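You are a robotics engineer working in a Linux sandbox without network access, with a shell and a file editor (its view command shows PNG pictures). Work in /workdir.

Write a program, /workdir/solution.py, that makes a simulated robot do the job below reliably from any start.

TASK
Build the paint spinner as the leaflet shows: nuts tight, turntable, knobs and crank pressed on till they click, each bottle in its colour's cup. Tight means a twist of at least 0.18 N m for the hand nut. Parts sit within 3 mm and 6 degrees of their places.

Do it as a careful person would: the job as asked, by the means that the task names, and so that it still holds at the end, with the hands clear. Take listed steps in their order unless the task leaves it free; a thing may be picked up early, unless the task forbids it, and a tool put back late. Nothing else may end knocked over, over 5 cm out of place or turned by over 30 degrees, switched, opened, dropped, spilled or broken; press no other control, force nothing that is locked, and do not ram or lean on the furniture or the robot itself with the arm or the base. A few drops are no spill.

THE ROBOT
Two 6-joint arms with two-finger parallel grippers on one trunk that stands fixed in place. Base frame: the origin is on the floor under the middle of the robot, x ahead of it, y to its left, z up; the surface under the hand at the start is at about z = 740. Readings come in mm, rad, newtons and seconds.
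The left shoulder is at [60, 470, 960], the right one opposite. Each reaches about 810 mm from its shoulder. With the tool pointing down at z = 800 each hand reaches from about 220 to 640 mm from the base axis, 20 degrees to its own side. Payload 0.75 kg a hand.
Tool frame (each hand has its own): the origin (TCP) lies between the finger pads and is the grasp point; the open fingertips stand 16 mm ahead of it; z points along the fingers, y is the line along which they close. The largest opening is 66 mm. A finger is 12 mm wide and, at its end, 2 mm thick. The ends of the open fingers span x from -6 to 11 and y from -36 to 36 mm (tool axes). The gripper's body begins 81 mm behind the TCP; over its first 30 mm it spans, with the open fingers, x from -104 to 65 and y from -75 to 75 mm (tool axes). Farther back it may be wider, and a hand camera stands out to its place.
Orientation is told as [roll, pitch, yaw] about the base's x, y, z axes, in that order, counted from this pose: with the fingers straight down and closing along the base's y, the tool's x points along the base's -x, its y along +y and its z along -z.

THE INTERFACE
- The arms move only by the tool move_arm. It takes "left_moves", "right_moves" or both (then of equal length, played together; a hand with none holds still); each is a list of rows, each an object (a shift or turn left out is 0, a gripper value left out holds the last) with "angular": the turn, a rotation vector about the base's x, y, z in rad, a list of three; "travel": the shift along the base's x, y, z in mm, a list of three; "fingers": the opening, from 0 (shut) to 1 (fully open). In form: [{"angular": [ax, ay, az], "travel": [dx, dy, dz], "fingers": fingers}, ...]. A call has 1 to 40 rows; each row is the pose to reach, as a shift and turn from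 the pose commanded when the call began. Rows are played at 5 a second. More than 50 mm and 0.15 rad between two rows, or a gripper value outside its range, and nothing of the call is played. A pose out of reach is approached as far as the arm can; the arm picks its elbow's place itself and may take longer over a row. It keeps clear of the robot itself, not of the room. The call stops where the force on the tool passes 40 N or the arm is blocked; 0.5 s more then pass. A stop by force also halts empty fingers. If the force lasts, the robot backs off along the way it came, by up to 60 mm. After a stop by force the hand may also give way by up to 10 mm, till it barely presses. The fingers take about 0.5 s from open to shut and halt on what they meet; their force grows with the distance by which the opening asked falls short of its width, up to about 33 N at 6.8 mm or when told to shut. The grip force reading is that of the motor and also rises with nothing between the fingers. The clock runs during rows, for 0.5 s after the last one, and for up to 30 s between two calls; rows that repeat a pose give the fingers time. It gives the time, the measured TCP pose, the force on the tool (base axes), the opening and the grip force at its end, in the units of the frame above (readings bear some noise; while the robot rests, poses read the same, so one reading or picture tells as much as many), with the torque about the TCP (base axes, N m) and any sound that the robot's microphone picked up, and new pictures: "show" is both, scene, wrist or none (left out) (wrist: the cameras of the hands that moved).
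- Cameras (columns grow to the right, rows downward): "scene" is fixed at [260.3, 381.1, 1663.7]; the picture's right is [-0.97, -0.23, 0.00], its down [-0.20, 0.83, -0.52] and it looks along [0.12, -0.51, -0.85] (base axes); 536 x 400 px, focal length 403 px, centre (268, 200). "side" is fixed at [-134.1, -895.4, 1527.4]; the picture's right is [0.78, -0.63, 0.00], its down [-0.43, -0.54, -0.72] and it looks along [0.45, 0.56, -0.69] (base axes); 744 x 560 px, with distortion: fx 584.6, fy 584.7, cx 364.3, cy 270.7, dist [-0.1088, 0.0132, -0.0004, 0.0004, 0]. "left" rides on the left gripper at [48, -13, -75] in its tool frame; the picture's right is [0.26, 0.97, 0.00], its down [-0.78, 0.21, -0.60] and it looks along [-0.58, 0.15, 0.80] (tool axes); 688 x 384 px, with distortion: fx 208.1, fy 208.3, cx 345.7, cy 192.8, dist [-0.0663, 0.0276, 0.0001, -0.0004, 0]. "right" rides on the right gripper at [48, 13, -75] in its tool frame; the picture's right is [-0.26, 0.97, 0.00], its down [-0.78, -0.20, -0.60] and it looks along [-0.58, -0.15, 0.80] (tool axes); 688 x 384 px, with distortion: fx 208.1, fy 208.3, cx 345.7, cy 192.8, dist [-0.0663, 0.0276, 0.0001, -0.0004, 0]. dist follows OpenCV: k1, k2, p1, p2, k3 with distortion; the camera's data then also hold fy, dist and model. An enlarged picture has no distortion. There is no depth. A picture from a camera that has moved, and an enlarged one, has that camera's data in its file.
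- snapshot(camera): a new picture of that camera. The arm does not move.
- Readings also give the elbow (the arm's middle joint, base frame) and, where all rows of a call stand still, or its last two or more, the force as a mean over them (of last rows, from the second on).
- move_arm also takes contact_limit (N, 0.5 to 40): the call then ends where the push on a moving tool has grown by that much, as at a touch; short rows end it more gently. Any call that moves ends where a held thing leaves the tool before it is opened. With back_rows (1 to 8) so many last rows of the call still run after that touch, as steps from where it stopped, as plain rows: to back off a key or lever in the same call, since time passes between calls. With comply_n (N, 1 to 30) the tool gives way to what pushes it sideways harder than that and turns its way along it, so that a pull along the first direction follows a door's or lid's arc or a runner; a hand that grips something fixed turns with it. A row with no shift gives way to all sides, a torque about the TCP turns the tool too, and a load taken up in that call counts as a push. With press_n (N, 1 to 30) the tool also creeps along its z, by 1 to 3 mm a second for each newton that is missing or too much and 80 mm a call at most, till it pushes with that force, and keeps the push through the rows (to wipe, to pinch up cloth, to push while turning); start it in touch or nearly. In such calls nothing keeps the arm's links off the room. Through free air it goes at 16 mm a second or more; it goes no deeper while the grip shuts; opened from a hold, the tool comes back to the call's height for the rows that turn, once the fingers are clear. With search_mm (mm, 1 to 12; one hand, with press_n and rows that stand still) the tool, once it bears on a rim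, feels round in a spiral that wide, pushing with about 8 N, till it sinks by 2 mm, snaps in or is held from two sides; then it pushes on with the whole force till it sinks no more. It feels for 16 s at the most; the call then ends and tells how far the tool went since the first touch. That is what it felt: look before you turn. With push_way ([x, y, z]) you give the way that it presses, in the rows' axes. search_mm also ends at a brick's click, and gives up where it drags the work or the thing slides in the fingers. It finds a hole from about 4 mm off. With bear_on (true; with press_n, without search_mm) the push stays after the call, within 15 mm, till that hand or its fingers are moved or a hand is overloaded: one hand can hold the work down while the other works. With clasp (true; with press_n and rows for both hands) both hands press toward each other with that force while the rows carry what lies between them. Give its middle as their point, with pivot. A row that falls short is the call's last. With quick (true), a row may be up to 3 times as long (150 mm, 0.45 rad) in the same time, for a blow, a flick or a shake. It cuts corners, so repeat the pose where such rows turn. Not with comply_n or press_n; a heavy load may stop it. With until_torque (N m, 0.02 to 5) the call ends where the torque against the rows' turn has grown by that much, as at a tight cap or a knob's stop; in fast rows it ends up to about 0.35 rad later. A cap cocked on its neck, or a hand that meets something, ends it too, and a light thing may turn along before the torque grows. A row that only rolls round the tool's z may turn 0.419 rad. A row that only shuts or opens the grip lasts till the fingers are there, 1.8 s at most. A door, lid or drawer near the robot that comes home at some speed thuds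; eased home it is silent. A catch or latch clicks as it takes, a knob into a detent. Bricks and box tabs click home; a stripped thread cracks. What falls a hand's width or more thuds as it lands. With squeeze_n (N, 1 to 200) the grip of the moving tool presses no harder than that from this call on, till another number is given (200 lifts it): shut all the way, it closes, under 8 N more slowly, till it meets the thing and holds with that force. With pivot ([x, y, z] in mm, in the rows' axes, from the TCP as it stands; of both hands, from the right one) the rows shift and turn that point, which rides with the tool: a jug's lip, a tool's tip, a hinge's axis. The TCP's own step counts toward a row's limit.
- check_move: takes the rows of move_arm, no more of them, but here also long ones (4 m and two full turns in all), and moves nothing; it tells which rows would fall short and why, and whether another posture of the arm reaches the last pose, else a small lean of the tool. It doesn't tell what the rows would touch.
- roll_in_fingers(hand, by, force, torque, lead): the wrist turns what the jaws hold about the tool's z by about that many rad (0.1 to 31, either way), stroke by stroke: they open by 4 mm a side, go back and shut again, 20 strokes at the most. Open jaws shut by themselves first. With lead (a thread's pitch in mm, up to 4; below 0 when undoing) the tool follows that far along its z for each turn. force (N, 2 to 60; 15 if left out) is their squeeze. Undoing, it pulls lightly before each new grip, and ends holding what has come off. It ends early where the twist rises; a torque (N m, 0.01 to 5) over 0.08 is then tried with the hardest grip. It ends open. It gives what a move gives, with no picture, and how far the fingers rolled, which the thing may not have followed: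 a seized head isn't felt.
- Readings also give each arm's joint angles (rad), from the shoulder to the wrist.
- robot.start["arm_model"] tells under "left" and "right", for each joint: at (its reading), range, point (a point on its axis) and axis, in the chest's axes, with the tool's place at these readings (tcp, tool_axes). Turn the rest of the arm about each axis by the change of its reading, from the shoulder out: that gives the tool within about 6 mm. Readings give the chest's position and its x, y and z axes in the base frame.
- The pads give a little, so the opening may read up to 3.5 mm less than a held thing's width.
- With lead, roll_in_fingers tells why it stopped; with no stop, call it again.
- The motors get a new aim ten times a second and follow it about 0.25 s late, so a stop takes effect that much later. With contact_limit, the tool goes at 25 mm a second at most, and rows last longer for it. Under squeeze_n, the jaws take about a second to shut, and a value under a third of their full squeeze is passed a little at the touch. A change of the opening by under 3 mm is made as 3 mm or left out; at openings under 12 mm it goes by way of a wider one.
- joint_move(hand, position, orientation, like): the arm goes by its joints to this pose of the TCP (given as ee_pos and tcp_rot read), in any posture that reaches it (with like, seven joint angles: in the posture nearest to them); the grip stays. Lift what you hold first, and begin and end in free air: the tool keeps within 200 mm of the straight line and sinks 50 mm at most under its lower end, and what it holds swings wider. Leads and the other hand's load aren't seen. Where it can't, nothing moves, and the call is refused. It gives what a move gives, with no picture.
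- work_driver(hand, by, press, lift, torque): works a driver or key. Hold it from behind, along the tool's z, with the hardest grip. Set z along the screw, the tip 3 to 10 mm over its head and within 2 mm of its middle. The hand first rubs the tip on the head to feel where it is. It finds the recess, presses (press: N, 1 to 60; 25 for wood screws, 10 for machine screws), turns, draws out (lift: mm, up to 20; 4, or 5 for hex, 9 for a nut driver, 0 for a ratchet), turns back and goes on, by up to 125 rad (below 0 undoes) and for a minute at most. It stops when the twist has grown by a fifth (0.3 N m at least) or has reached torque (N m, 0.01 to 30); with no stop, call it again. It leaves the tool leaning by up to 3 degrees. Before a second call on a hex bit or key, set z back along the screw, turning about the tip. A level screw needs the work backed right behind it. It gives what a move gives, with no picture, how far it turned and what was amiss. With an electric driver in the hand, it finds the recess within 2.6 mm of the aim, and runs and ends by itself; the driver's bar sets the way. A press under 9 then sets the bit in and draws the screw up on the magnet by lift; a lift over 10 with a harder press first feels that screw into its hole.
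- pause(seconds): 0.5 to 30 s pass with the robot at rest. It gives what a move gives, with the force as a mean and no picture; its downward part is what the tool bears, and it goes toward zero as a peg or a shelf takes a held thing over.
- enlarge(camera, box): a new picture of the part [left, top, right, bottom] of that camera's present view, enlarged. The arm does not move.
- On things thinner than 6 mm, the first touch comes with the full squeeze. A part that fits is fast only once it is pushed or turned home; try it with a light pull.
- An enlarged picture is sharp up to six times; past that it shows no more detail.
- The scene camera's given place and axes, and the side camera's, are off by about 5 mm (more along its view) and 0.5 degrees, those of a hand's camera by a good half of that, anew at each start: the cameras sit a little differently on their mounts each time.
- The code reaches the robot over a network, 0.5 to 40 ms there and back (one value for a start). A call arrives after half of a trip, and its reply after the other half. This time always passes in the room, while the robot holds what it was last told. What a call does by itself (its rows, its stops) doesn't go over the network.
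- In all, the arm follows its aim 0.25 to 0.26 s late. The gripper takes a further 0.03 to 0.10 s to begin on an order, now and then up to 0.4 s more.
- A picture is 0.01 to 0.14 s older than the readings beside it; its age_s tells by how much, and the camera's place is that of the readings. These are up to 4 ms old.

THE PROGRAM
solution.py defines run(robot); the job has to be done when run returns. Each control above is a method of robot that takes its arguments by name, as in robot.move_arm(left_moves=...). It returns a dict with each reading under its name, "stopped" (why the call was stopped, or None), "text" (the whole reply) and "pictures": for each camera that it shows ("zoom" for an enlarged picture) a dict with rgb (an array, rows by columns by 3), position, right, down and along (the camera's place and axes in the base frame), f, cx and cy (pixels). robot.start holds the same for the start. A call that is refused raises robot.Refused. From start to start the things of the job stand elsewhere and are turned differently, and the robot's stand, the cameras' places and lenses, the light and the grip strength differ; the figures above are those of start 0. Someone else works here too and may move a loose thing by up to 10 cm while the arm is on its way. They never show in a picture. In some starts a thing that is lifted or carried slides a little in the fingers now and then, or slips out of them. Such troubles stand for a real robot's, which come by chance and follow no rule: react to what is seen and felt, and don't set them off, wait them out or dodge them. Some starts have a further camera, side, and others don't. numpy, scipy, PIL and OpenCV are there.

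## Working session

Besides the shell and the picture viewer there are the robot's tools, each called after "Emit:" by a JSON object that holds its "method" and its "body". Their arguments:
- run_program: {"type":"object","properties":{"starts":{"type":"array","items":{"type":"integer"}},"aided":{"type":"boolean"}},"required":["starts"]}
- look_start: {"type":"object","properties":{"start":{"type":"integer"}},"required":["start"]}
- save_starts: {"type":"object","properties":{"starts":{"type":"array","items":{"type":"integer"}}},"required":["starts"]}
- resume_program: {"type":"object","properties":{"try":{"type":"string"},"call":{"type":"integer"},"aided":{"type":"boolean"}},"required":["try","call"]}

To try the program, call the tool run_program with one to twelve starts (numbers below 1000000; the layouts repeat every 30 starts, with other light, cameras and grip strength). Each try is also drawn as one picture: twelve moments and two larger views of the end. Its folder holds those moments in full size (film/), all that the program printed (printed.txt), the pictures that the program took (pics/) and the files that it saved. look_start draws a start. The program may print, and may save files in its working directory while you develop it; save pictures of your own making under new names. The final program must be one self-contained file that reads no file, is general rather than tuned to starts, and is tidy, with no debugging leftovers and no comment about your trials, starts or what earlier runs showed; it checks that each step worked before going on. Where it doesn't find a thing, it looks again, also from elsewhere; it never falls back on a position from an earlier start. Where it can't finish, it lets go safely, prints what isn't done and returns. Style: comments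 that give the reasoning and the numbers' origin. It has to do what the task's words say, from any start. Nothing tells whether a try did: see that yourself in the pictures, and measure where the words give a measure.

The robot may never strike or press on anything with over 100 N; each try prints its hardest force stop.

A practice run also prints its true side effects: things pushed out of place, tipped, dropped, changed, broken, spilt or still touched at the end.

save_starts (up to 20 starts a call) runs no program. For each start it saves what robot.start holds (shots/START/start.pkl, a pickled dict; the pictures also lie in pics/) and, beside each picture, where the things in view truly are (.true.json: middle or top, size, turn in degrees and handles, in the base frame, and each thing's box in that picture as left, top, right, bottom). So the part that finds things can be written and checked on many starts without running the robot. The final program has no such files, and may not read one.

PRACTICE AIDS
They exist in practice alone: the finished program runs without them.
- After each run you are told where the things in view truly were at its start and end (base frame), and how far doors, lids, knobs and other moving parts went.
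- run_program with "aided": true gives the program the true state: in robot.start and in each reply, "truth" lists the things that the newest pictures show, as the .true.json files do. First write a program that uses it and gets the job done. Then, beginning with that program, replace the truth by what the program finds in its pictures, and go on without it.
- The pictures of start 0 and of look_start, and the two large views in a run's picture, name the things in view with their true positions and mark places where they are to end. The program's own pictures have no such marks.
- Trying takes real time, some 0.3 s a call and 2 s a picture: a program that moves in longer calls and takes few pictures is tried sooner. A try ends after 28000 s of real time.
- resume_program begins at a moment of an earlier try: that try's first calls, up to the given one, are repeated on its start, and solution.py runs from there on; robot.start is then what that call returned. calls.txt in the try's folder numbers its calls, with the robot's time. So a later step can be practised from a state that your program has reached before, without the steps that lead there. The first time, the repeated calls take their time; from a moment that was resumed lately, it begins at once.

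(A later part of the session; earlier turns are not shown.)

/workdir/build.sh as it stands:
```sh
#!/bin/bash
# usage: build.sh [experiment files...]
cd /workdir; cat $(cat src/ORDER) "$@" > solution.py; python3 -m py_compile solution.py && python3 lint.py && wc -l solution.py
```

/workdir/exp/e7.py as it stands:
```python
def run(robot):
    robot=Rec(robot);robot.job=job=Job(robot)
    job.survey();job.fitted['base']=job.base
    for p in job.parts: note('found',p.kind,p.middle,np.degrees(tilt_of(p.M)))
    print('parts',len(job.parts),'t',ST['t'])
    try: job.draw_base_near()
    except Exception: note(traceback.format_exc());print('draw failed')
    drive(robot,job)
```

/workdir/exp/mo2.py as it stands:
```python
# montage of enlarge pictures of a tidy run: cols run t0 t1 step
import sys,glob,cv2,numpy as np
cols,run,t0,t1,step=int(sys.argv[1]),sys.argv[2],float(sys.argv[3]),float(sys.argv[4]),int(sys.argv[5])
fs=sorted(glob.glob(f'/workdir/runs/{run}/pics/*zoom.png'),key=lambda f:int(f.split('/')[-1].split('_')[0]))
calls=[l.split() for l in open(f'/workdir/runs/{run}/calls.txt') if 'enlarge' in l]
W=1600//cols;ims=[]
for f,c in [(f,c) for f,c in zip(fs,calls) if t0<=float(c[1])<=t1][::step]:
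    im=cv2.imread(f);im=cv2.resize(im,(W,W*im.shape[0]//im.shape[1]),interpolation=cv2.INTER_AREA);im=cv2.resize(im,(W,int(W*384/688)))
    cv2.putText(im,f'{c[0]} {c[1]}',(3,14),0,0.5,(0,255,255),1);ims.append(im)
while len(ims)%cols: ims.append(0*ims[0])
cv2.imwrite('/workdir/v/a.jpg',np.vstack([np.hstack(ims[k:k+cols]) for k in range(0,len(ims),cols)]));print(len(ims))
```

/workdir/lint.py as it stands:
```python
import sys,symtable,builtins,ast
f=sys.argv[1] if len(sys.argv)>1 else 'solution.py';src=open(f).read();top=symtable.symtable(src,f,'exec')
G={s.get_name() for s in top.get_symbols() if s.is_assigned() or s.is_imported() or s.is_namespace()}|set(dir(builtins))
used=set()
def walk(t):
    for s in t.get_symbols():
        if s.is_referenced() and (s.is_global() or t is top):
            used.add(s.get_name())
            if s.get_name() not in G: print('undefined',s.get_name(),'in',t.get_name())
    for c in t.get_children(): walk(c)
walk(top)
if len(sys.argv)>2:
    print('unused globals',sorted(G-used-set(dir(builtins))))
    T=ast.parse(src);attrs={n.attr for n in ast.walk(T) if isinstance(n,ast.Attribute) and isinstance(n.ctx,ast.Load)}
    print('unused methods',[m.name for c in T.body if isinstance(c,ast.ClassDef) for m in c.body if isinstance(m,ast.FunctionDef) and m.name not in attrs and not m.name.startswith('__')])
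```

View /workdir/v/a.jpg

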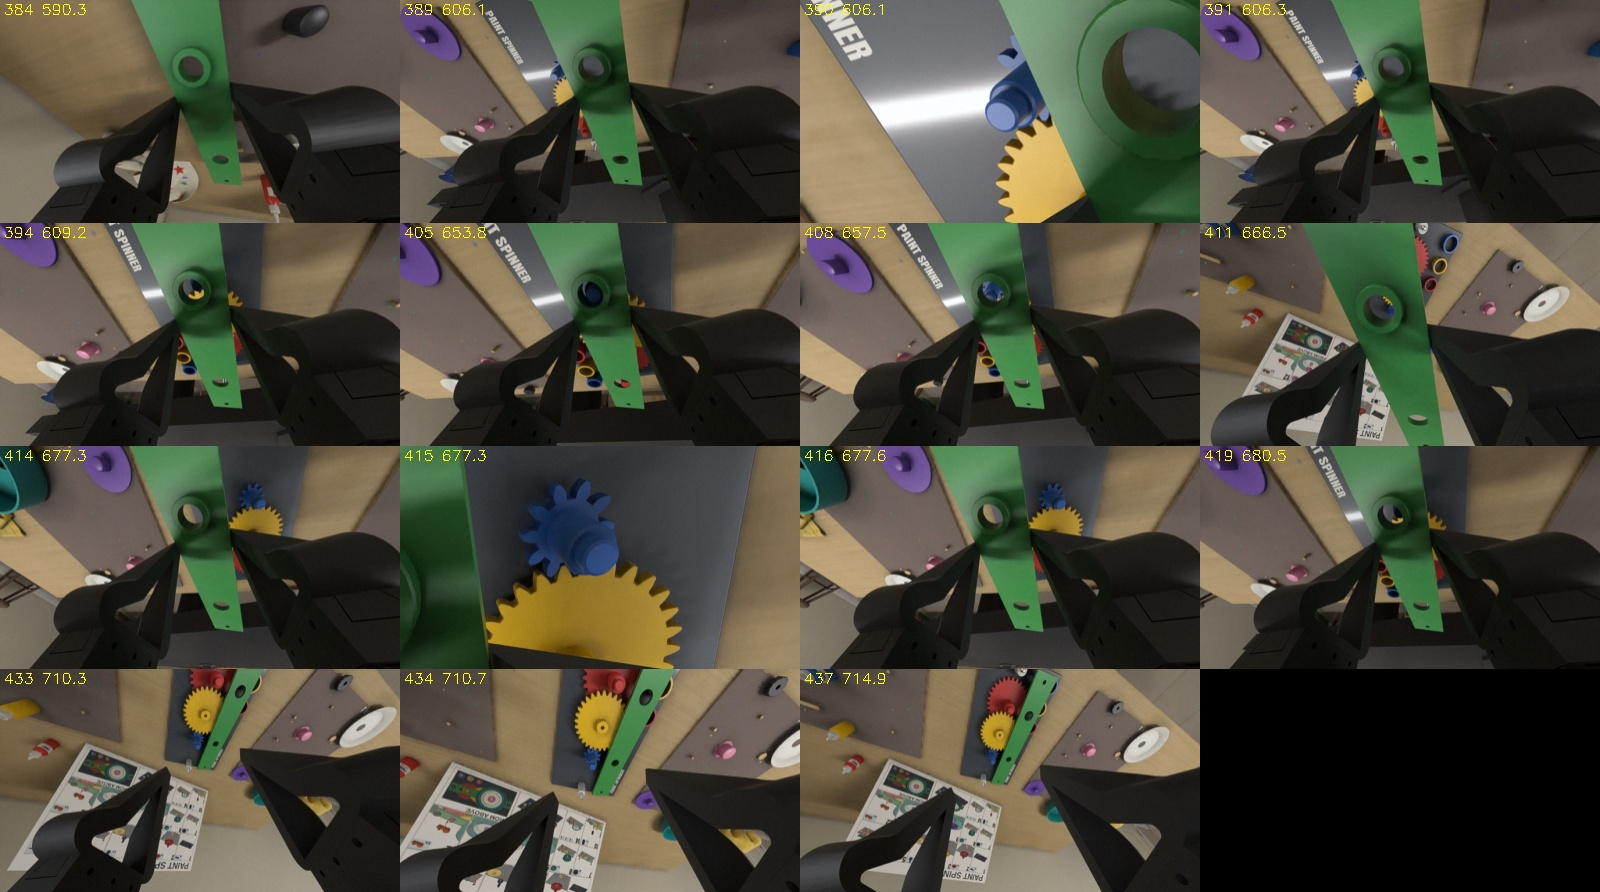

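```bash
cd /workdir; ./build.sh exp/dbg.py exp/e7.py; rm -f v/a.jpg; python3 exp/mo2.py 4 025_start302 1810 1890 1; for r in runs/01[789]_* runs/02[04]_*; do awk -v r=${r#runs/} '/CHECKPOINT/{c=$NF} c==5&&/^# .*(mishap|insert:)/{m=m" | "substr($0,3,60)} c==5&&/searched/{s=s" "$NF} c==5&&/ sunk /{s=s" [" $5 "]"} END{print r":"s m}' $r/log.txt; done | cut -c1-200
```

```text
2625 solution.py
12
017_start31: [15.56] 2.11 -0.97
017_start34: [-0.06]
017_start35: [20.38] 10.09 3.67 -0.86
017_start38: [21.04] 6.97 1.25
017_start40: [4.94] -1.17
017_start42: [12.92] 0.19
017_start43: [-0.13]
017_start45: [20.24] 2.79 0.41
017_start46: [1.85] -0.26
017_start47: [5.06] 0.70
017_start49: [20.69] 4.46 3.62
017_start52: [2.06] 1.97
018_start54: [4.46] 0.53
018_start55: [4.45] 0.31
018_start56: [4.45] -0.19
018_start57: [21.38] 10.61 0.01
018_start59: [0.16]
018_start62: [22.72] 11.08 0.09
018_start66: [11.96] 0.40
018_start69: [3.38] 0.83
018_start70: [4.56] -0.33
018_start80: [19.92] -0.17
018_start81: [3.69] -0.52 | 312 502s mishap stopped in row 4 (right hand): the held thin
018_start83:
019_start113:
019_start126: [3.68] 1.21
019_start143: | 321 567s mishap sits badly in the hand | 326 576s mishap lost sight of the base | 352 620s mishap sits badly in the hand | 357 629s mishap lost sight of the base | 385 675s mishap sits
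019_start63: [5.68] 1.53 -0.03 | 306 473s mishap lost sight of the base | 311 480s mishap lost sight of the base
019_start67: [21.95] 2.01 -0.12
019_start71: [11.94] 10.35 9.67
019_start74: [0.32]
019_start78: [20.31] 4.64 4.57
019_start82: [17.97] 17.10 [20.96] 4.16 0.76 | 335 564s insert: won't go on | 336 566s mishap won't go on | 341 576s mishap lost sight of the base
019_start88: [2.42] 0.02
019_start92: [22.44] 2.02 -0.50
019_start96: [22.27] 10.68 0.29
020_start104: [19.16] -0.12
020_start108: [2.73] 0.41
020_start109: [3.62] 3.36
020_start111: [21.38] 4.35 0.19
020_start112: [7.95] 5.83 2.49 1.50
020_start156: [2.01] 1.33
020_start173: [-0.40]
020_start203: [0.23]
020_start60: [5.02] 0.42
020_start93: [-0.58] | 318 498s mishap lost sight of the base | 326 512s mishap lost sight of the base
020_start97: [2.97] 3.90
020_start99: [0.58]
024_start102: [0.34]
024_start103: [0.10]
024_start105: [4.41] -0.33
024_start130: [4.00] 0.92
024_start153: [2.49] 0.96
024_start164: [19.00] -0.61
024_start216: [2.67] 0.89
024_start263: [20.38] -0.12
024_start91: [4.31] -0.16
024_start94: [20.07] 3.82 -0.64
024_start95: [1.76] 1.06
024_start98: [4.24] 0.14
```

View /workdir/v/a.jpg

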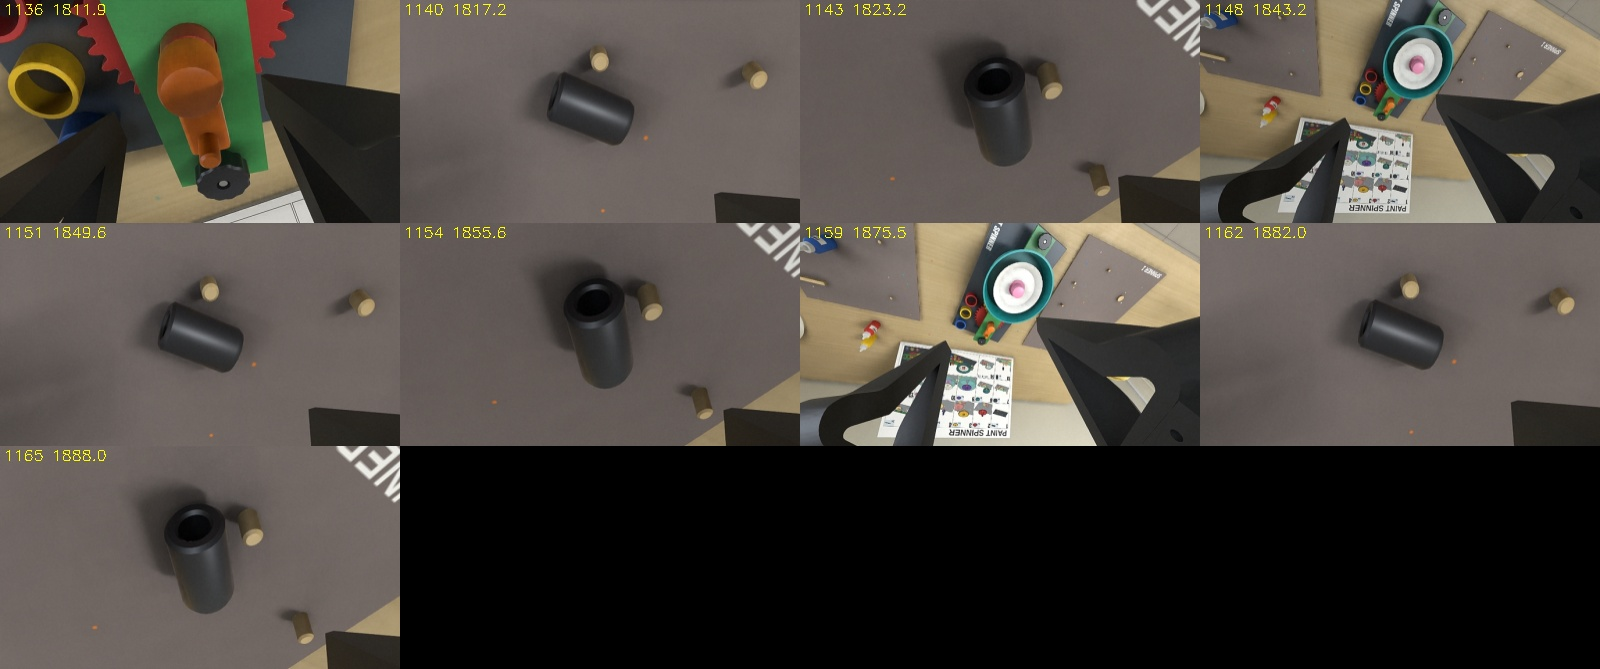

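Emit:
{"method": "run_program", "body": {"starts": [302,311]}}

```text
start 302: the program ran to its end; ended at 2164 s after 1363 calls; force stops 0; side effects: none; picture: runs/026_start302/film.png
truly, at the start (base frame, mm): spinner base middle [476.0, -148.0, 771.0], turned -5.0 degrees; crank gear middle [594.0, -414.0, 776.0], turned -85.0 degrees; double gear middle [474.0, -425.0, 762.0], turned -85.0 degrees; spindle gear middle [338.0, 14.0, 778.0], turned 5.0 degrees; spacer middle [379.0, 24.0, 763.0], turned -85.0 degrees; spacer middle [399.0, -315.0, 757.0], turned -17.0 degrees; gear bridge middle [509.0, -591.0, 762.0], turned 5.0 degrees; splash guard middle [516.0, 216.0, 768.0], turned -86.0 degrees; paper dish middle [309.0, 241.0, 753.0], turned -69.0 degrees; squeeze bottle middle [702.0, -467.0, 778.0], turned -160.0 degrees; squeeze bottle middle [758.0, -484.0, 778.0], turned 71.0 degrees; squeeze bottle middle [513.0, -519.0, 783.0], turned -85.0 degrees; hand nut middle [306.0, 106.0, 753.0], turned -147.0 degrees; hand nut middle [417.0, -529.0, 753.0], turned 16.0 degrees; crank middle [336.0, -512.0, 756.0], turned -85.0 degrees; crank grip middle [378.0, -449.0, 754.0], turned 56.0 degrees
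truly, at the end (base frame, mm): spinner base middle [476.0, -149.0, 771.0], turned -6.0 degrees; crank gear middle [552.0, -146.0, 779.0], turned -92.0 degrees; double gear middle [491.0, -140.0, 765.0], turned -69.0 degrees; spindle gear middle [432.0, -134.0, 781.0], turned 3.0 degrees; spacer middle [340.0, -125.0, 766.0], turned -79.0 degrees; spacer middle [613.0, -152.0, 766.0], turned -103.0 degrees; gear bridge middle [476.0, -139.0, 789.0], turned -6.0 degrees; splash guard middle [432.0, -134.0, 811.0], turned 159.0 degrees; paper dish middle [432.0, -133.0, 814.0], turned 40.0 degrees; squeeze bottle middle [518.0, -215.0, 787.0], turned 13.0 degrees; squeeze bottle middle [559.0, -220.0, 787.0], turned 155.0 degrees; squeeze bottle middle [602.0, -224.0, 787.0], turned -60.0 degrees; hand nut middle [340.0, -125.0, 796.0], turned -163.0 degrees; hand nut middle [613.0, -152.0, 796.0], turned -81.0 degrees; crank middle [564.0, -147.0, 810.0], turned -4.0 degrees; crank grip middle [579.0, -148.0, 822.0], turned -81.0 degrees
parts 17 t 150.2

start 311: the program ran to its end; ended at 2120 s after 1235 calls; force stops 0; side effects: none; picture: runs/026_start311/film.png
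truly, at the start (base frame, mm): spinner base middle [399.0, -311.0, 771.0], turned 172.0 degrees; crank gear middle [426.0, -584.0, 776.0], turned -104.0 degrees; double gear middle [310.0, -555.0, 762.0], turned -104.0 degrees; spindle gear middle [291.0, -184.0, 756.0], turned -15.0 degrees; spacer middle [461.0, -146.0, 763.0], turned -6.0 degrees; spacer middle [240.0, -478.0, 763.0], turned -150.0 degrees; gear bridge middle [288.0, -723.0, 762.0], turned -14.0 degrees; splash guard middle [651.0, 20.0, 767.0], turned -110.0 degrees; paper dish middle [362.0, 123.0, 753.0], turned 32.0 degrees; squeeze bottle middle [521.0, -708.0, 778.0], turned -150.0 degrees; squeeze bottle middle [429.0, -685.0, 783.0], turned 3.0 degrees; squeeze bottle middle [329.0, -668.0, 783.0], turned -179.0 degrees; hand nut middle [290.0, -44.0, 753.0], turned 66.0 degrees; hand nut middle [201.0, -537.0, 753.0], turned 76.0 degrees; crank middle [193.0, -636.0, 756.0], turned -18.0 degrees; crank grip middle [257.0, -639.0, 760.0], turned 76.0 degrees
truly, at the end (base frame, mm): spinner base middle [397.0, -314.0, 771.0], turned 170.0 degrees; crank gear middle [322.0, -311.0, 779.0], turned -40.0 degrees; double gear middle [381.0, -322.0, 765.0], turned -99.0 degrees; spindle gear middle [440.0, -331.0, 781.0], turned -99.0 degrees; spacer middle [531.0, -347.0, 766.0], turned 31.0 degrees; spacer middle [261.0, -301.0, 766.0], turned -158.0 degrees; gear bridge middle [395.0, -324.0, 789.0], turned 170.0 degrees; splash guard middle [725.0, -8.0, 762.0], turned -109.0 degrees; paper dish middle [441.0, -331.0, 814.0], turned 23.0 degrees; squeeze bottle middle [362.0, -244.0, 787.0], turned -27.0 degrees; squeeze bottle middle [320.0, -237.0, 787.0], turned 22.0 degrees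; squeeze bottle middle [279.0, -229.0, 787.0], turned -145.0 degrees; hand nut middle [531.0, -347.0, 796.0], turned 109.0 degrees; hand nut middle [261.0, -301.0, 796.0], turned 89.0 degrees; crank middle [309.0, -309.0, 810.0], turned 170.0 degrees; crank grip middle [294.0, -306.0, 822.0], turned 159.0 degrees
parts 17 t 244.8
guard Failure('the guard: is out of reach')
```

```bash
cd /workdir; cat exp/lg.sh; grep -n "found\|CHECKPOINT" runs/026_start311/log.txt | cut -c1-120; awk '/CHECKPOINT 8/{p=1} /CHECKPOINT 9/{p=0} p' runs/026_start311/log.txt | cut -c1-210 | head -40
```

```text
#!/bin/bash
# lg.sh run from to [width]
awk -v a=$2 -v b=$3 '($1+0>=a && $1+0<=b) || ($1=="#" && $2>=a && $2<=b)' /workdir/runs/$1/log.txt | sed -E 's/ +/ /g; s/\[ /\[/g; s/ \]/\]/g; s/\. / /g; s/\.\]/]/g; s/ [0-9]+s / /; s/stopped in row//; s/the commanded pose.*one//' | cut -c1-${4:-170} | head -${5:-70}
82:# 156 245s found guard [658.04   9.81 765.88] 4.21
83:# 156 245s found bridge [ 284.05 -733.15  747.84] 9.36
84:# 156 245s found dish [367.77 118.04 751.74] 0.40
85:# 156 245s found crank gear [ 421.45 -591.64  775.9 ] 0.73
86:# 156 245s found double gear [ 304.43 -558.89  762.82] 0.75
87:# 156 245s found turntable [ 573.28 -151.54  754.  ] 0.98
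88:# 156 245s found knob [404.11 -45.44 755.12] 0.54
89:# 156 245s found spindle [ 293.96 -188.93  758.67] 93.42
90:# 156 245s found crank [ 185.28 -639.87  752.51] 0.49
91:# 156 245s found nut [ 195.27 -540.03  749.99] 1.84
92:# 156 245s found nut [297.94 -48.02 750.15] 3.92
93:# 156 245s found blue bottle [ 322.34 -672.37  783.53] 0.16
94:# 156 245s found red bottle [ 512.25 -715.41  780.68] 0.62
95:# 156 245s found yellow bottle [ 422.13 -691.75  784.75] 0.07
96:# 156 245s found spacer [ 465.07 -154.94  764.12] 0.42
97:# 156 245s found spacer [ 236.65 -481.72  763.09] 1.46
98:# 156 245s found grip [ 250.34 -642.66  759.19] 1.47
99:# 156 245s CHECKPOINT 0
142:# 196 329s CHECKPOINT 1
186:# 237 375s CHECKPOINT 2
249:# 296 462s CHECKPOINT 3
287:# 330 504s CHECKPOINT 4
331:# 371 555s CHECKPOINT 5
402:# 434 699s CHECKPOINT 6
640:# 643 1081s CHECKPOINT 7
869:# 846 1455s CHECKPOINT 8
978:# 932 1694s CHECKPOINT 9
1019:# 967 1744s CHECKPOINT 10
1061:# 1006 1806s CHECKPOINT 11
1108:# 1047 1860s CHECKPOINT 12
1144:# 1077 1901s CHECKPOINT 13
1194:# 1117 1950s CHECKPOINT 14
1237:# 1156 2012s CHECKPOINT 15
1280:# 1195 2064s CHECKPOINT 16
# 846 1455s CHECKPOINT 8
847 1459s r travel<park r14 [ -5.1  -4.5 259.7] p[ 259.3 -303.2 1103.8] F[-3. -2. -3.] M[ 0.11 -0.1   0.  ] w37.2 g0   
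848 1462s r swing_to<travel r13 [   4.7 -280.8    3.8] p[ 265.8 -580.8 1109.4] F[ 3. -1.  2.] M[ 0.04  0.02 -0.01] w37.2 g0   
849 1468s l swing_to<travel r24 [ 290.2 -511.   -14.5] p[ 541.1   62.1 1086.4] F[-4.  5. -2.] M[0.05 0.1  0.01] w66.0 g0   
850 1470s l travel<look_from_above r12 [  32.2  -36.5 -215.1] p[569.5  31.3 869.3] F[-5.  5.  0.] M[0.04 0.05 0.06] w66.0 g0   
# 851 1470s see guard inspect 0.92 d [ 0.09  0.2  -0.05] [-2.86  1.65  2.02] at [653.62  11.89 745.95] tilt 4.42
# 851 1470s plan guard 7.10 left 4.42 50.66 [-64.39 -32.56  38.15] [506. -24. 746.]
852 1477s l swing_to<travel r27 [ 17.3 -56.   -4.6] p[591.2 -25.7 870.5] F[ 1. -2.  1.] M[ 0.08  0.02 -0.05] w15.1 g0   
853 1479s l travel<grasp r3 [ -2.5   1.  -52.4] p[589.1 -24.3 822.1] F[ 1. -1.  1.] M[ 0.06  0.05 -0.04] w15.1 g0   
# 854 1479s see guard grasp 0.16 d [0. 0. 0.] [0. 0. 0.] at [653.62  11.89 745.95] tilt 4.42
# 854 1479s mishap isn't where it was
855 1480s l fingers<back_off r1 [0. 0. 0.] p[589.5 -23.5 821.2] F[ 0. -1.  1.] M[-0.03 -0.03  0.01] w21.1 g0   
856 1482s l back_off<recover r8 [-2.5 -4.6 64.8] p[586.7 -23.2 854.5] F[ 6. -5. -2.] M[-0.07 -0.05  0.04] w21.1 g0   
857 1486s l travel<park r14 [-34.7  34.7 233.1] p[ 556.3    0.8 1091.2] F[ 0. -0. -2.] M[-0.05 -0.02  0.02] w21.1 g0   
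858 1491s l swing_to<travel r26 [-301.8  568.7  -15.4] p[ 262.6  576.6 1102.1] F[3. 1. 2.] M[ 0.06 -0.07  0.02] w21.1 g0   
859 1494s r swing_to<travel r11 [ 45.6 213.8   3. ] p[ 308.  -372.  1109.4] F[-3. -1. -3.] M[-0.08  0.12 -0.01] w66.0 g0   
860 1495s r travel<look_from_above r2 [ -4.6  -1.9 -32.6] p[ 306.4 -370.8 1076. ] F[2. 2. 3.] M[-0.04  0.15  0.03] w66.0 g0   
# 861 1495s see base find_base_again 0.88 d [-0.32 -0.15  0.14] [ 0.98  0.34 -1.84]
862 1497s r travel<park r2 [ 4.   1.7 26.1] p[ 306.5 -371.  1102.5] F[-3. -0. -4.] M[ 0.06 -0.14  0.  ] w66.0 g0   
863 1500s r swing_to<travel r11 [ -44.5 -213.6    3.9] p[ 267.  -582.1 1106.5] F[ 2. -0.  2.] M[ 0.   -0.13 -0.03] w66.0 g0   
864 1506s l swing_to<travel r24 [ 291.6 -512.4  -17.6] p[ 540.9   55.2 1077.4] F[-0.  0.  1.] M[0.02 0.06 0.03] w65.8 g0   
865 1509s l travel<look_from_above r12 [  30.6  -30.9 -209.8] p[566.5  29.6 865.7] F[-5.  5.  0.] M[0.06 0.05 0.04] w65.8 g0   
# 866 1509s see guard inspect 0.72 d [-1.18 -4.4  -0.07] [ 76.28 -29.94  -5.47] at [729.91 -18.05 740.48] tilt 0.15
# 866 1509s mishap is out of reach
867 1516s l fingers<back_off r1 [0. 0. 0.] p[566.8  29.2 865.8] F[-5.  6.  1.] M[0.   0.05 0.03] w65.8 g0   
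868 1518s l back_off<recover r8 [ 0.2  0.1 62.9] p[567.5  28.6 899.1] F[ 0. -0. -2.] M[-0.09 -0.04 -0.08] w65.8 g0   
869 1521s l travel<park r11 [-35.7  40.1 178.6] p[ 540.5   63.1 1093.4] F[-1.  1. -2.] M[-0.06 -0.04 -0.03] w65.8 g0   
870 1526s l swing_to<travel r23 [-284.5  504.5  -18.2] p[ 264.7  579.7 1099.2] F[3. 1. 2.] M[ 0.08 -0.03  0.01] w65.8 g0   
871 1529s r swing_to<travel r11 [ 47.3 214.1   0.5] p[ 308.5 -371.5 1108.2] F[-3. -1. -2.] M[-0.05  0.06  0.  ] w66.0 g0   
872 1530s r travel<look_from_above r2 [ -4.6  -1.9 -31.6] p[ 310.2 -370.6 1075.1] F[3. 1. 2.] M[-0.01  0.11  0.  ] w66.0 g0   
# 873 1530s see base find_base_again 0.88 d [ 0.   -0.02  0.03] [-0.41 -0.04 -0.12]
874 1535s r swing_to<travel r16 [311.7 280.5 -16.5] p[ 627.   -99.1 1053.5] F[-7. -6. -4.] M[ 0.05 -0.07  0.01] w66.0 g0   
875 1538s r travel<look_from_above r11 [  41.1   28.6 -187.5] p[664.2 -73.5 865.1] F[-8. -6.  1.] M[-0.1   0.09  0.04] w66.0 g0   
# 876 1538s see guard inspect 0.82 d [-0.16 -0.19 -0.01] [ 2.2  -3.65 -1.01] at [732.04 -21.69 739.47] tilt 0.33
# 876 1538s mishap is out of reach
877 1544s r fingers<back_off r1 [0. 0. 0.] p[664.8 -73.2 865.2] F[-8. -6.  0.] M[0.   0.02 0.05] w66.0 g0   
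878 1546s r back_off<recover r8 [-0.7 -0.4 66.7] p[664.4 -71.9 901.2] F[ 8.  5. -1.] M[-0.08  0.06  0.  ] w66.0 g0   
879 1549s r travel<look_from_above r9 [-43.6 -29.9 146.4] p[ 629.1  -95.2 1054.5] F[7. 4. 1.] M[ 0.05 -0.14  0.03] w66.0 g0   
880 1553s r swing_to<travel r16 [-311.6 -282.7  -16.5] p[ 307.2 -373.5 1068.9] F[3. 2. 2.] M[ 0.04 -0.07 -0.01] w66.0 g0   
# 881 1553s see base find_base_again 0.88 d [ 0.01  0.01 -0.  ] [0.16 0.42 0.09]
```

```bash
cd /workdir && awk '/CHECKPOINT 13/{p=1} /CHECKPOINT 14/{p=0} p' runs/026_start302/log.txt | grep '^#' | cut -c1-210 | head -60; cat -n src/h_room.py; cat exp/pl.py
```

```text
# 1143 1845s CHECKPOINT 13
# 1147 1850s see grip inspect 0.90 d [ 3.74 -2.41  2.68] [-3.99 -1.81  2.58] at [ 385.75 -437.63  753.24] tilt 91.19
# 1150 1856s see grip tell_ends 0.71 d [-0.06  0.04  0.27] [10.02 14.85  1.73] at [ 395.82 -422.81  754.79] tilt 89.95
# 1150 1856s ends (np.float64(27.4), np.float32(0.25335214))
# 1150 1856s plan grip 3.10 right 90.05 50.00 [-8.93 -0.02 24.8 ] None
# 1153 1862s see grip grasp 0.06 d [0. 0. 0.] [0. 0. 0.] at [ 380.94 -445.82  754.76] tilt 90.05
# 1153 1862s mishap isn't where it was
# 1158 1873s see base find_base_again 0.91 d [-0.05  0.23 -0.02] [ 0.26  1.12 -0.27]
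# 1161 1879s see grip inspect 0.20 d [0. 0. 0.] [0. 0. 0.] at [ 380.94 -445.82  754.76] tilt 90.05
# 1175 1899s see grip inspect 0.88 d [ 3.43 -2.24  2.36] [-1.77 -0.49  2.98] at [ 418.43 -390.1   753.58] tilt 91.89
# 1178 1905s see grip tell_ends 0.77 d [-0.67  0.45 -0.36] [-0.15 -0.55  0.68] at [ 418.44 -390.65  753.8 ] tilt 89.19
# 1178 1905s ends (np.float64(27.4), np.float32(0.27660573))
# 1178 1905s plan grip 3.91 right 90.81 40.00 [-8.8  -0.01 29.93] None
# 1182 1918s see grip grasp 0.84 d [ 0.21 -0.14  0.83] [1.14 0.62 0.25] at [ 404.27 -412.76  754.39] tilt 90.56
# 1188 1925s see grip check_load 0.85 d [ 0.04 -0.03 -0.03] [1.11 0.15 0.57] at [ 402.93 -413.06  780.32] tilt 90.73
# 1188 1925s ends (np.float64(27.4), np.float32(1.4616979))
# 1192 1932s see base see_host 0.90 d [-0.19 -0.05 -0.26] [-0.05  0.48  0.4 ]
# 1192 1932s see crank see_rider 0.85 d [ 0.03 -0.01 -0.4 ] [-0.08 -0.72 -0.54] at [ 553.94 -144.61  799.06] tilt 0.09
# 1193 1932s see grip check_load 0.63 d [ 2.57  3.04 -0.36] [-0.29  0.18  4.34] at [ 585.73 -182.33  838.05] tilt 3.74
# 1193 1932s ends (np.float64(27.4), np.float32(1.7691344))
# 1196 1935s see grip check_load 0.67 d [ 0.14 -0.08  0.  ] [ 0.02  0.13 -1.24] at [ 585.67 -149.    837.34] tilt 0.45
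# 1196 1935s ends (np.float64(27.4), np.float32(1.7242578))
# 1200 1939s over [ 0.08  0.71 18.45] [-0.02 -0.21  0.09]
# 1201 1940s pecked [0.08 0.71 0.  ] 17.26
# 1208 1950s pecked [-0.42  1.01  0.  ] 7.12
# 1213 1956s pecked [ 1.98 -0.32  0.  ] 17.15
# 1219 1964s pecked [-0.3 -2.6  0. ] 17.44
# 1225 1972s pecked [ 0.09 -0.9   0.  ] 17.34
# 1232 1981s pecked [-1.32  0.5   0.  ] 6.72
# 1239 1990s pecked [-1.21 -1.11  0.  ] 6.31
# 1239 1990s sunk 6.31 [-0.42  0.06]
# 1242 1994s pressed [ 4.82  1.98 17.91] 2
# 1251 2004s seen on seat 0.85 [-1.6   0.17  1.57] [ 0.09 -0.1  -0.  ] [0.85 0.79 0.63]
     1	
     2	
     3	# ---------------------------------------------------------------------------------------------
     4	# A map of the table, and of how much room there is above it.
     5	# ---------------------------------------------------------------------------------------------
     6	
     7	CELL, MAP_CORNER, MAP_SIZE = 2.0, np.array([40.0, -1100]), (460, 850)
     8	MAP_PLACES = MAP_CORNER + np.stack(np.indices(MAP_SIZE), -1) * CELL
     9	CHART_HEIGHT = 752.0        # every loose part has some of its colour at about this height
    10	PEG_TOP = 758.0             # the wooden pegs on the mats
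    11	UNSEEN = 1000.0             # nothing on the table is higher than the leaflet, at 985
    12	STAND, ARM_FOOT = (186, 610, 840), 100      # a front corner of the robot's stand; the radius of each arm's foot
    13	LEVELS = np.r_[740:752:1, 752:790:2, 790:860:4, 860:1020:15].astype(float)
    14	
    15	
    16	class Part:
    17	    """A part whose pose rides with its carrier: a hand, the base or nothing."""
    18	
    19	    def __init__(self, kind, M):
    20	        self.kind, self.shape, self.carrier, self.local = kind, SHAPES[kind], None, M
    21	        self.rest = M           # its last pose on the table
    22	
    23	    @property
    24	    def M(self):
    25	        return self.local if self.carrier is None else self.carrier.M @ self.local
    26	
    27	    def put(self, M, carrier):
    28	        self.carrier, self.local = carrier, M if carrier is None else inv(carrier.M) @ M
    29	
    30	    @property
    31	    def middle(self):
    32	        return apply(self.M, self.shape.middle)
    33	
    34	    @property
    35	    def points(self):
    36	        return apply(self.M, self.shape.points)
    37	
    38	
    39	def cells(X):
    40	    return tuple(np.clip((X[..., k] - MAP_CORNER[k]) / CELL + 0.5, 0, MAP_SIZE[k] - 1).astype(int) for k in (0, 1))
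    41	
    42	
    43	def distance_to(mask):
    44	    return np.minimum(cv2.distanceTransform((~mask).astype(np.uint8), cv2.DIST_L2, 5), 1e4) * CELL
    45	
    46	
    47	def patch_areas(mask):
    48	    """For each cell, the area of the patch that it belongs to."""
    49	    _, labels, stats, _ = cv2.connectedComponentsWithStats(mask.astype(np.uint8))
    50	    return stats[labels, cv2.CC_STAT_AREA] * CELL ** 2 * mask
    51	
    52	
    53	def footprint(X):
    54	    """The cells under the convex hull of these points."""
    55	    hull = cv2.convexHull(np.stack(cells(X)[::-1], -1).astype(np.int32))
    56	    return cv2.fillConvexPoly(np.zeros(MAP_SIZE, np.uint8), hull, 1) > 0
    57	
    58	
    59	def map_to_picture(view, z):
    60	    lens = np.array([[view.f, 0, view.centre[0]], [0, view.f, view.centre[1]], [0, 0, 1]])
    61	    return lens @ view.pose[:3, :3].T @ np.c_[(0, CELL, 0), (CELL, 0, 0), np.r_[MAP_CORNER, z] - view.eye]
    62	
    63	
    64	def laid_flat(view, image, z):
    65	    """A view's image on the map's grid, as if all that it shows lay at this height."""
    66	    return cv2.warpPerspective((image * (1 - view.hidden)).astype(np.float32), map_to_picture(view, z),
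    67	                               MAP_SIZE[::-1], flags=cv2.INTER_LINEAR | cv2.WARP_INVERSE_MAP)
    68	
    69	
    70	def colour_chart(views, colours):
    71	    """For each colour, the share of the views that show it at each cell. Tall things that only
    72	    look like parts, such as the leaflet's drawings, fall on other cells in each view."""
    73	    seen, chart = 0, dict.fromkeys(colours, 0)
    74	    for view in views:
    75	        seen = seen + laid_flat(view, 1, CHART_HEIGHT)
    76	        for colour in colours:
    77	            chart[colour] = chart[colour] + laid_flat(view, view.colour(colour), CHART_HEIGHT)
    78	        view.maps.clear()
    79	    return {colour: total / np.maximum(seen, 2.5) for colour, total in chart.items()}
    80	
    81	
    82	def height_map(views, chart, parts):
    83	    """The heights of all but the parts. Nothing stands in the way of a ray that ends on bare
    84	    table, on a mat or on a known part; two views have to agree on that."""
    85	    steps = np.array([CHART_HEIGHT, 765, 780, 800, 825, 855, 900, 950])
    86	    passes = np.zeros((len(steps),) + MAP_SIZE, np.float32)
    87	    mats = patch_areas(chart["mat"] > 0.5) > 5000               # the leaflet has small patches of their grey
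    88	    near_mats = (distance_to(mats) < 25).astype(np.float32)
    89	    for view in views:
    90	        mat = view.colour("mat") * cv2.warpPerspective(near_mats, map_to_picture(view, MAT), tuple(view.size))
    91	        bare = (view.colour("wood") + mat > 0.4).astype(np.uint8)
    92	        for part in parts:
    93	            outline = cv2.convexHull(np.clip(view.project(part.points[::3]), -2e4, 2e4).astype(np.int32))
    94	            cv2.polylines(cv2.fillConvexPoly(bare, outline, 1), [outline], True, 1, 7)
    95	        specks = np.ones((int(9 * view.f / (view.eye[2] - TABLE)) | 1,) * 2)        # paint, print and borders
    96	        bare = cv2.morphologyEx(cv2.morphologyEx(bare, cv2.MORPH_OPEN, np.ones((3, 3))), cv2.MORPH_CLOSE, specks)
    97	        passes += np.maximum.accumulate([laid_flat(view, bare, z) for z in steps])
    98	        view.maps.clear()
    99	    heights = np.r_[steps, UNSEEN][(passes < 1.5).sum(0)].astype(np.float32)
   100	    wood = patch_areas(chart["wood"] > 0.3)
   101	    pegs = (wood > 0) & (wood < 1200) & ~np.any([footprint(part.points) for part in parts], axis=0)
   102	    low = np.where(distance_to(mats) < distance_to(wood >= 1200) + CELL, np.where(pegs, PEG_TOP, MAT), TABLE)
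   103	    laid_out = np.concatenate([MAP_PLACES[mats]] + [part.points[::20, :2] for part in parts])
   104	    across = np.linalg.eigh(np.cov(laid_out.T))[1][:, 0]
   105	    across *= np.sign(across[0])
   106	    in_front = MAP_PLACES @ across < np.percentile(laid_out @ across, 20)       # the table's edge and the gap before it
   107	    heights = np.where((heights == CHART_HEIGHT) | in_front | (distance_to(mats) < 12), low, heights).astype(np.float32)
   108	    heights[(abs(MAP_PLACES) < STAND[:2]).all(-1)] = STAND[2]
   109	    for shoulder in SHOULDER.values():
   110	        cv2.circle(heights, [int(k) for k in cells(shoulder)[::-1]], int(ARM_FOOT / CELL), UNSEEN, -1)
   111	    return heights
   112	
   113	
   114	def with_margin(X, margin):
   115	    return np.c_[X, np.broadcast_to(margin, len(X))]
   116	
   117	
   118	@cache
   119	def hand_points(opening):
   120	    """Points on the hand, each with the margin that it needs: rows of x, y, z, margin."""
   121	    fingers = np.concatenate(finger_points(opening, np.r_[16:-20:-3, -20:-71:-8]))
   122	    body = [with_margin(box_points(low, high, spacing), spacing / 2)
   123	            for (low, high), spacing in zip(HAND_BOXES, (14, 9, 18, 14, 18, 20))]
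   124	    return np.concatenate([with_margin(fingers, 1 + 0.05 * (TIP - fingers[:, 2]))] + body)
   125	
   126	
   127	class Room:
   128	    """Tells how far points are, sideways, from whatever is higher than they."""
   129	
   130	    def __init__(self, heights, parts):
   131	        self.heights = heights.copy()
   132	        for part in parts:
   133	            X = part.points
   134	            np.maximum.at(self.heights, cells(X), np.maximum(X[:, 2], heights[cells(X)] + 1))   # it may have been seen too low
   135	        self.field = np.zeros((len(LEVELS) + 1,) + MAP_SIZE, np.uint8)      # in quarters of a mm
   136	        for k, level in enumerate(LEVELS):
   137	            self.field[k + 1] = np.minimum(4 * distance_to(self.heights > level), 255)
   138	
   139	    def clearance(self, poses, points):
   140	        """The least room round the points, beyond their margins, at each of the poses."""
   141	        X = points[:, :3] @ np.swapaxes(poses[:, :3, :3], 1, 2) + poses[:, None, :3, 3]
   142	        level = np.searchsorted(LEVELS, X[..., 2] - points[:, 3] + 1)     # the fingertips may just touch the table
   143	        return (self.field[(level, *cells(X))] / 4 - CELL / 2 - points[:, 3]).min(1)
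import sys,os,pickle
os.chdir('/tmp');src=open('/workdir/solution.py').read();exec(src)
def load(run,k):
    job=Job.__new__(Job);restore(job,f'/workdir/runs/{run}/ck_{k}.pkl',None);return job
def why(arm,room,poses,opening):
    flat=poses.reshape(-1,4,4);q=arm.joints_for(flat);a=within_range(q);b=within_range(arm.joints_for(raised(flat,LIFT)))
    c=room.clearance(flat[a],hand_points(opening)) if a.any() else np.array([-99])
    print(arm.side,len(flat),'range',a.sum(),'lift',(a&b).sum(),'clear max',c.max(),'n clear',(c>=0).sum())
    return q,a,c
if __name__=='__main__':
    s=pickle.load(open('/workdir/shots/0/start.pkl','rb'))['arm_model']['right']
    print([j['range'] for j in (s['joints'] if 'joints' in s else [])] or s.keys())
    for run,k,kind in(('015_start11',8,'guard'),('015_start7',11,'dish')):
        job=load(run,k);p=[p for p in job.parts if p.kind==kind][0];room=job.room(p);G,own=holds(kind)
        print(run,p.M[:3,3],np.degrees(tilt_of(p.M)),job.base.M[:3,3])
        step=[s for s in STEPS if s.kind==kind][0];seats=seats_for(step,job.fitted[step.host].M,job.base.M)
        for arm in job.arms:
            why(arm,room,alike(kind,p.M)[None]@G[:,None],opening_for(kind))
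            print(' seat',end=' ');why(arm,room,seats[0][None]@G[:,None],opening_for(kind))
        h=room.heights;im=cv2.applyColorMap(np.clip((h-738)*2,0,255).astype(np.uint8),cv2.COLORMAP_TURBO);cv2.circle(im,[int(k) for k in cells(p.M[:3,3])[::-1]],int(p.shape.size/4),(255,255,255),1)
        cv2.imwrite(f'/tmp/{kind}.png',im[::-1,::-1][40:400,100:750])
    cv2.imwrite('/workdir/v/a.jpg',np.vstack([cv2.imread('/tmp/guard.png'),cv2.imread('/tmp/dish.png')]))
```

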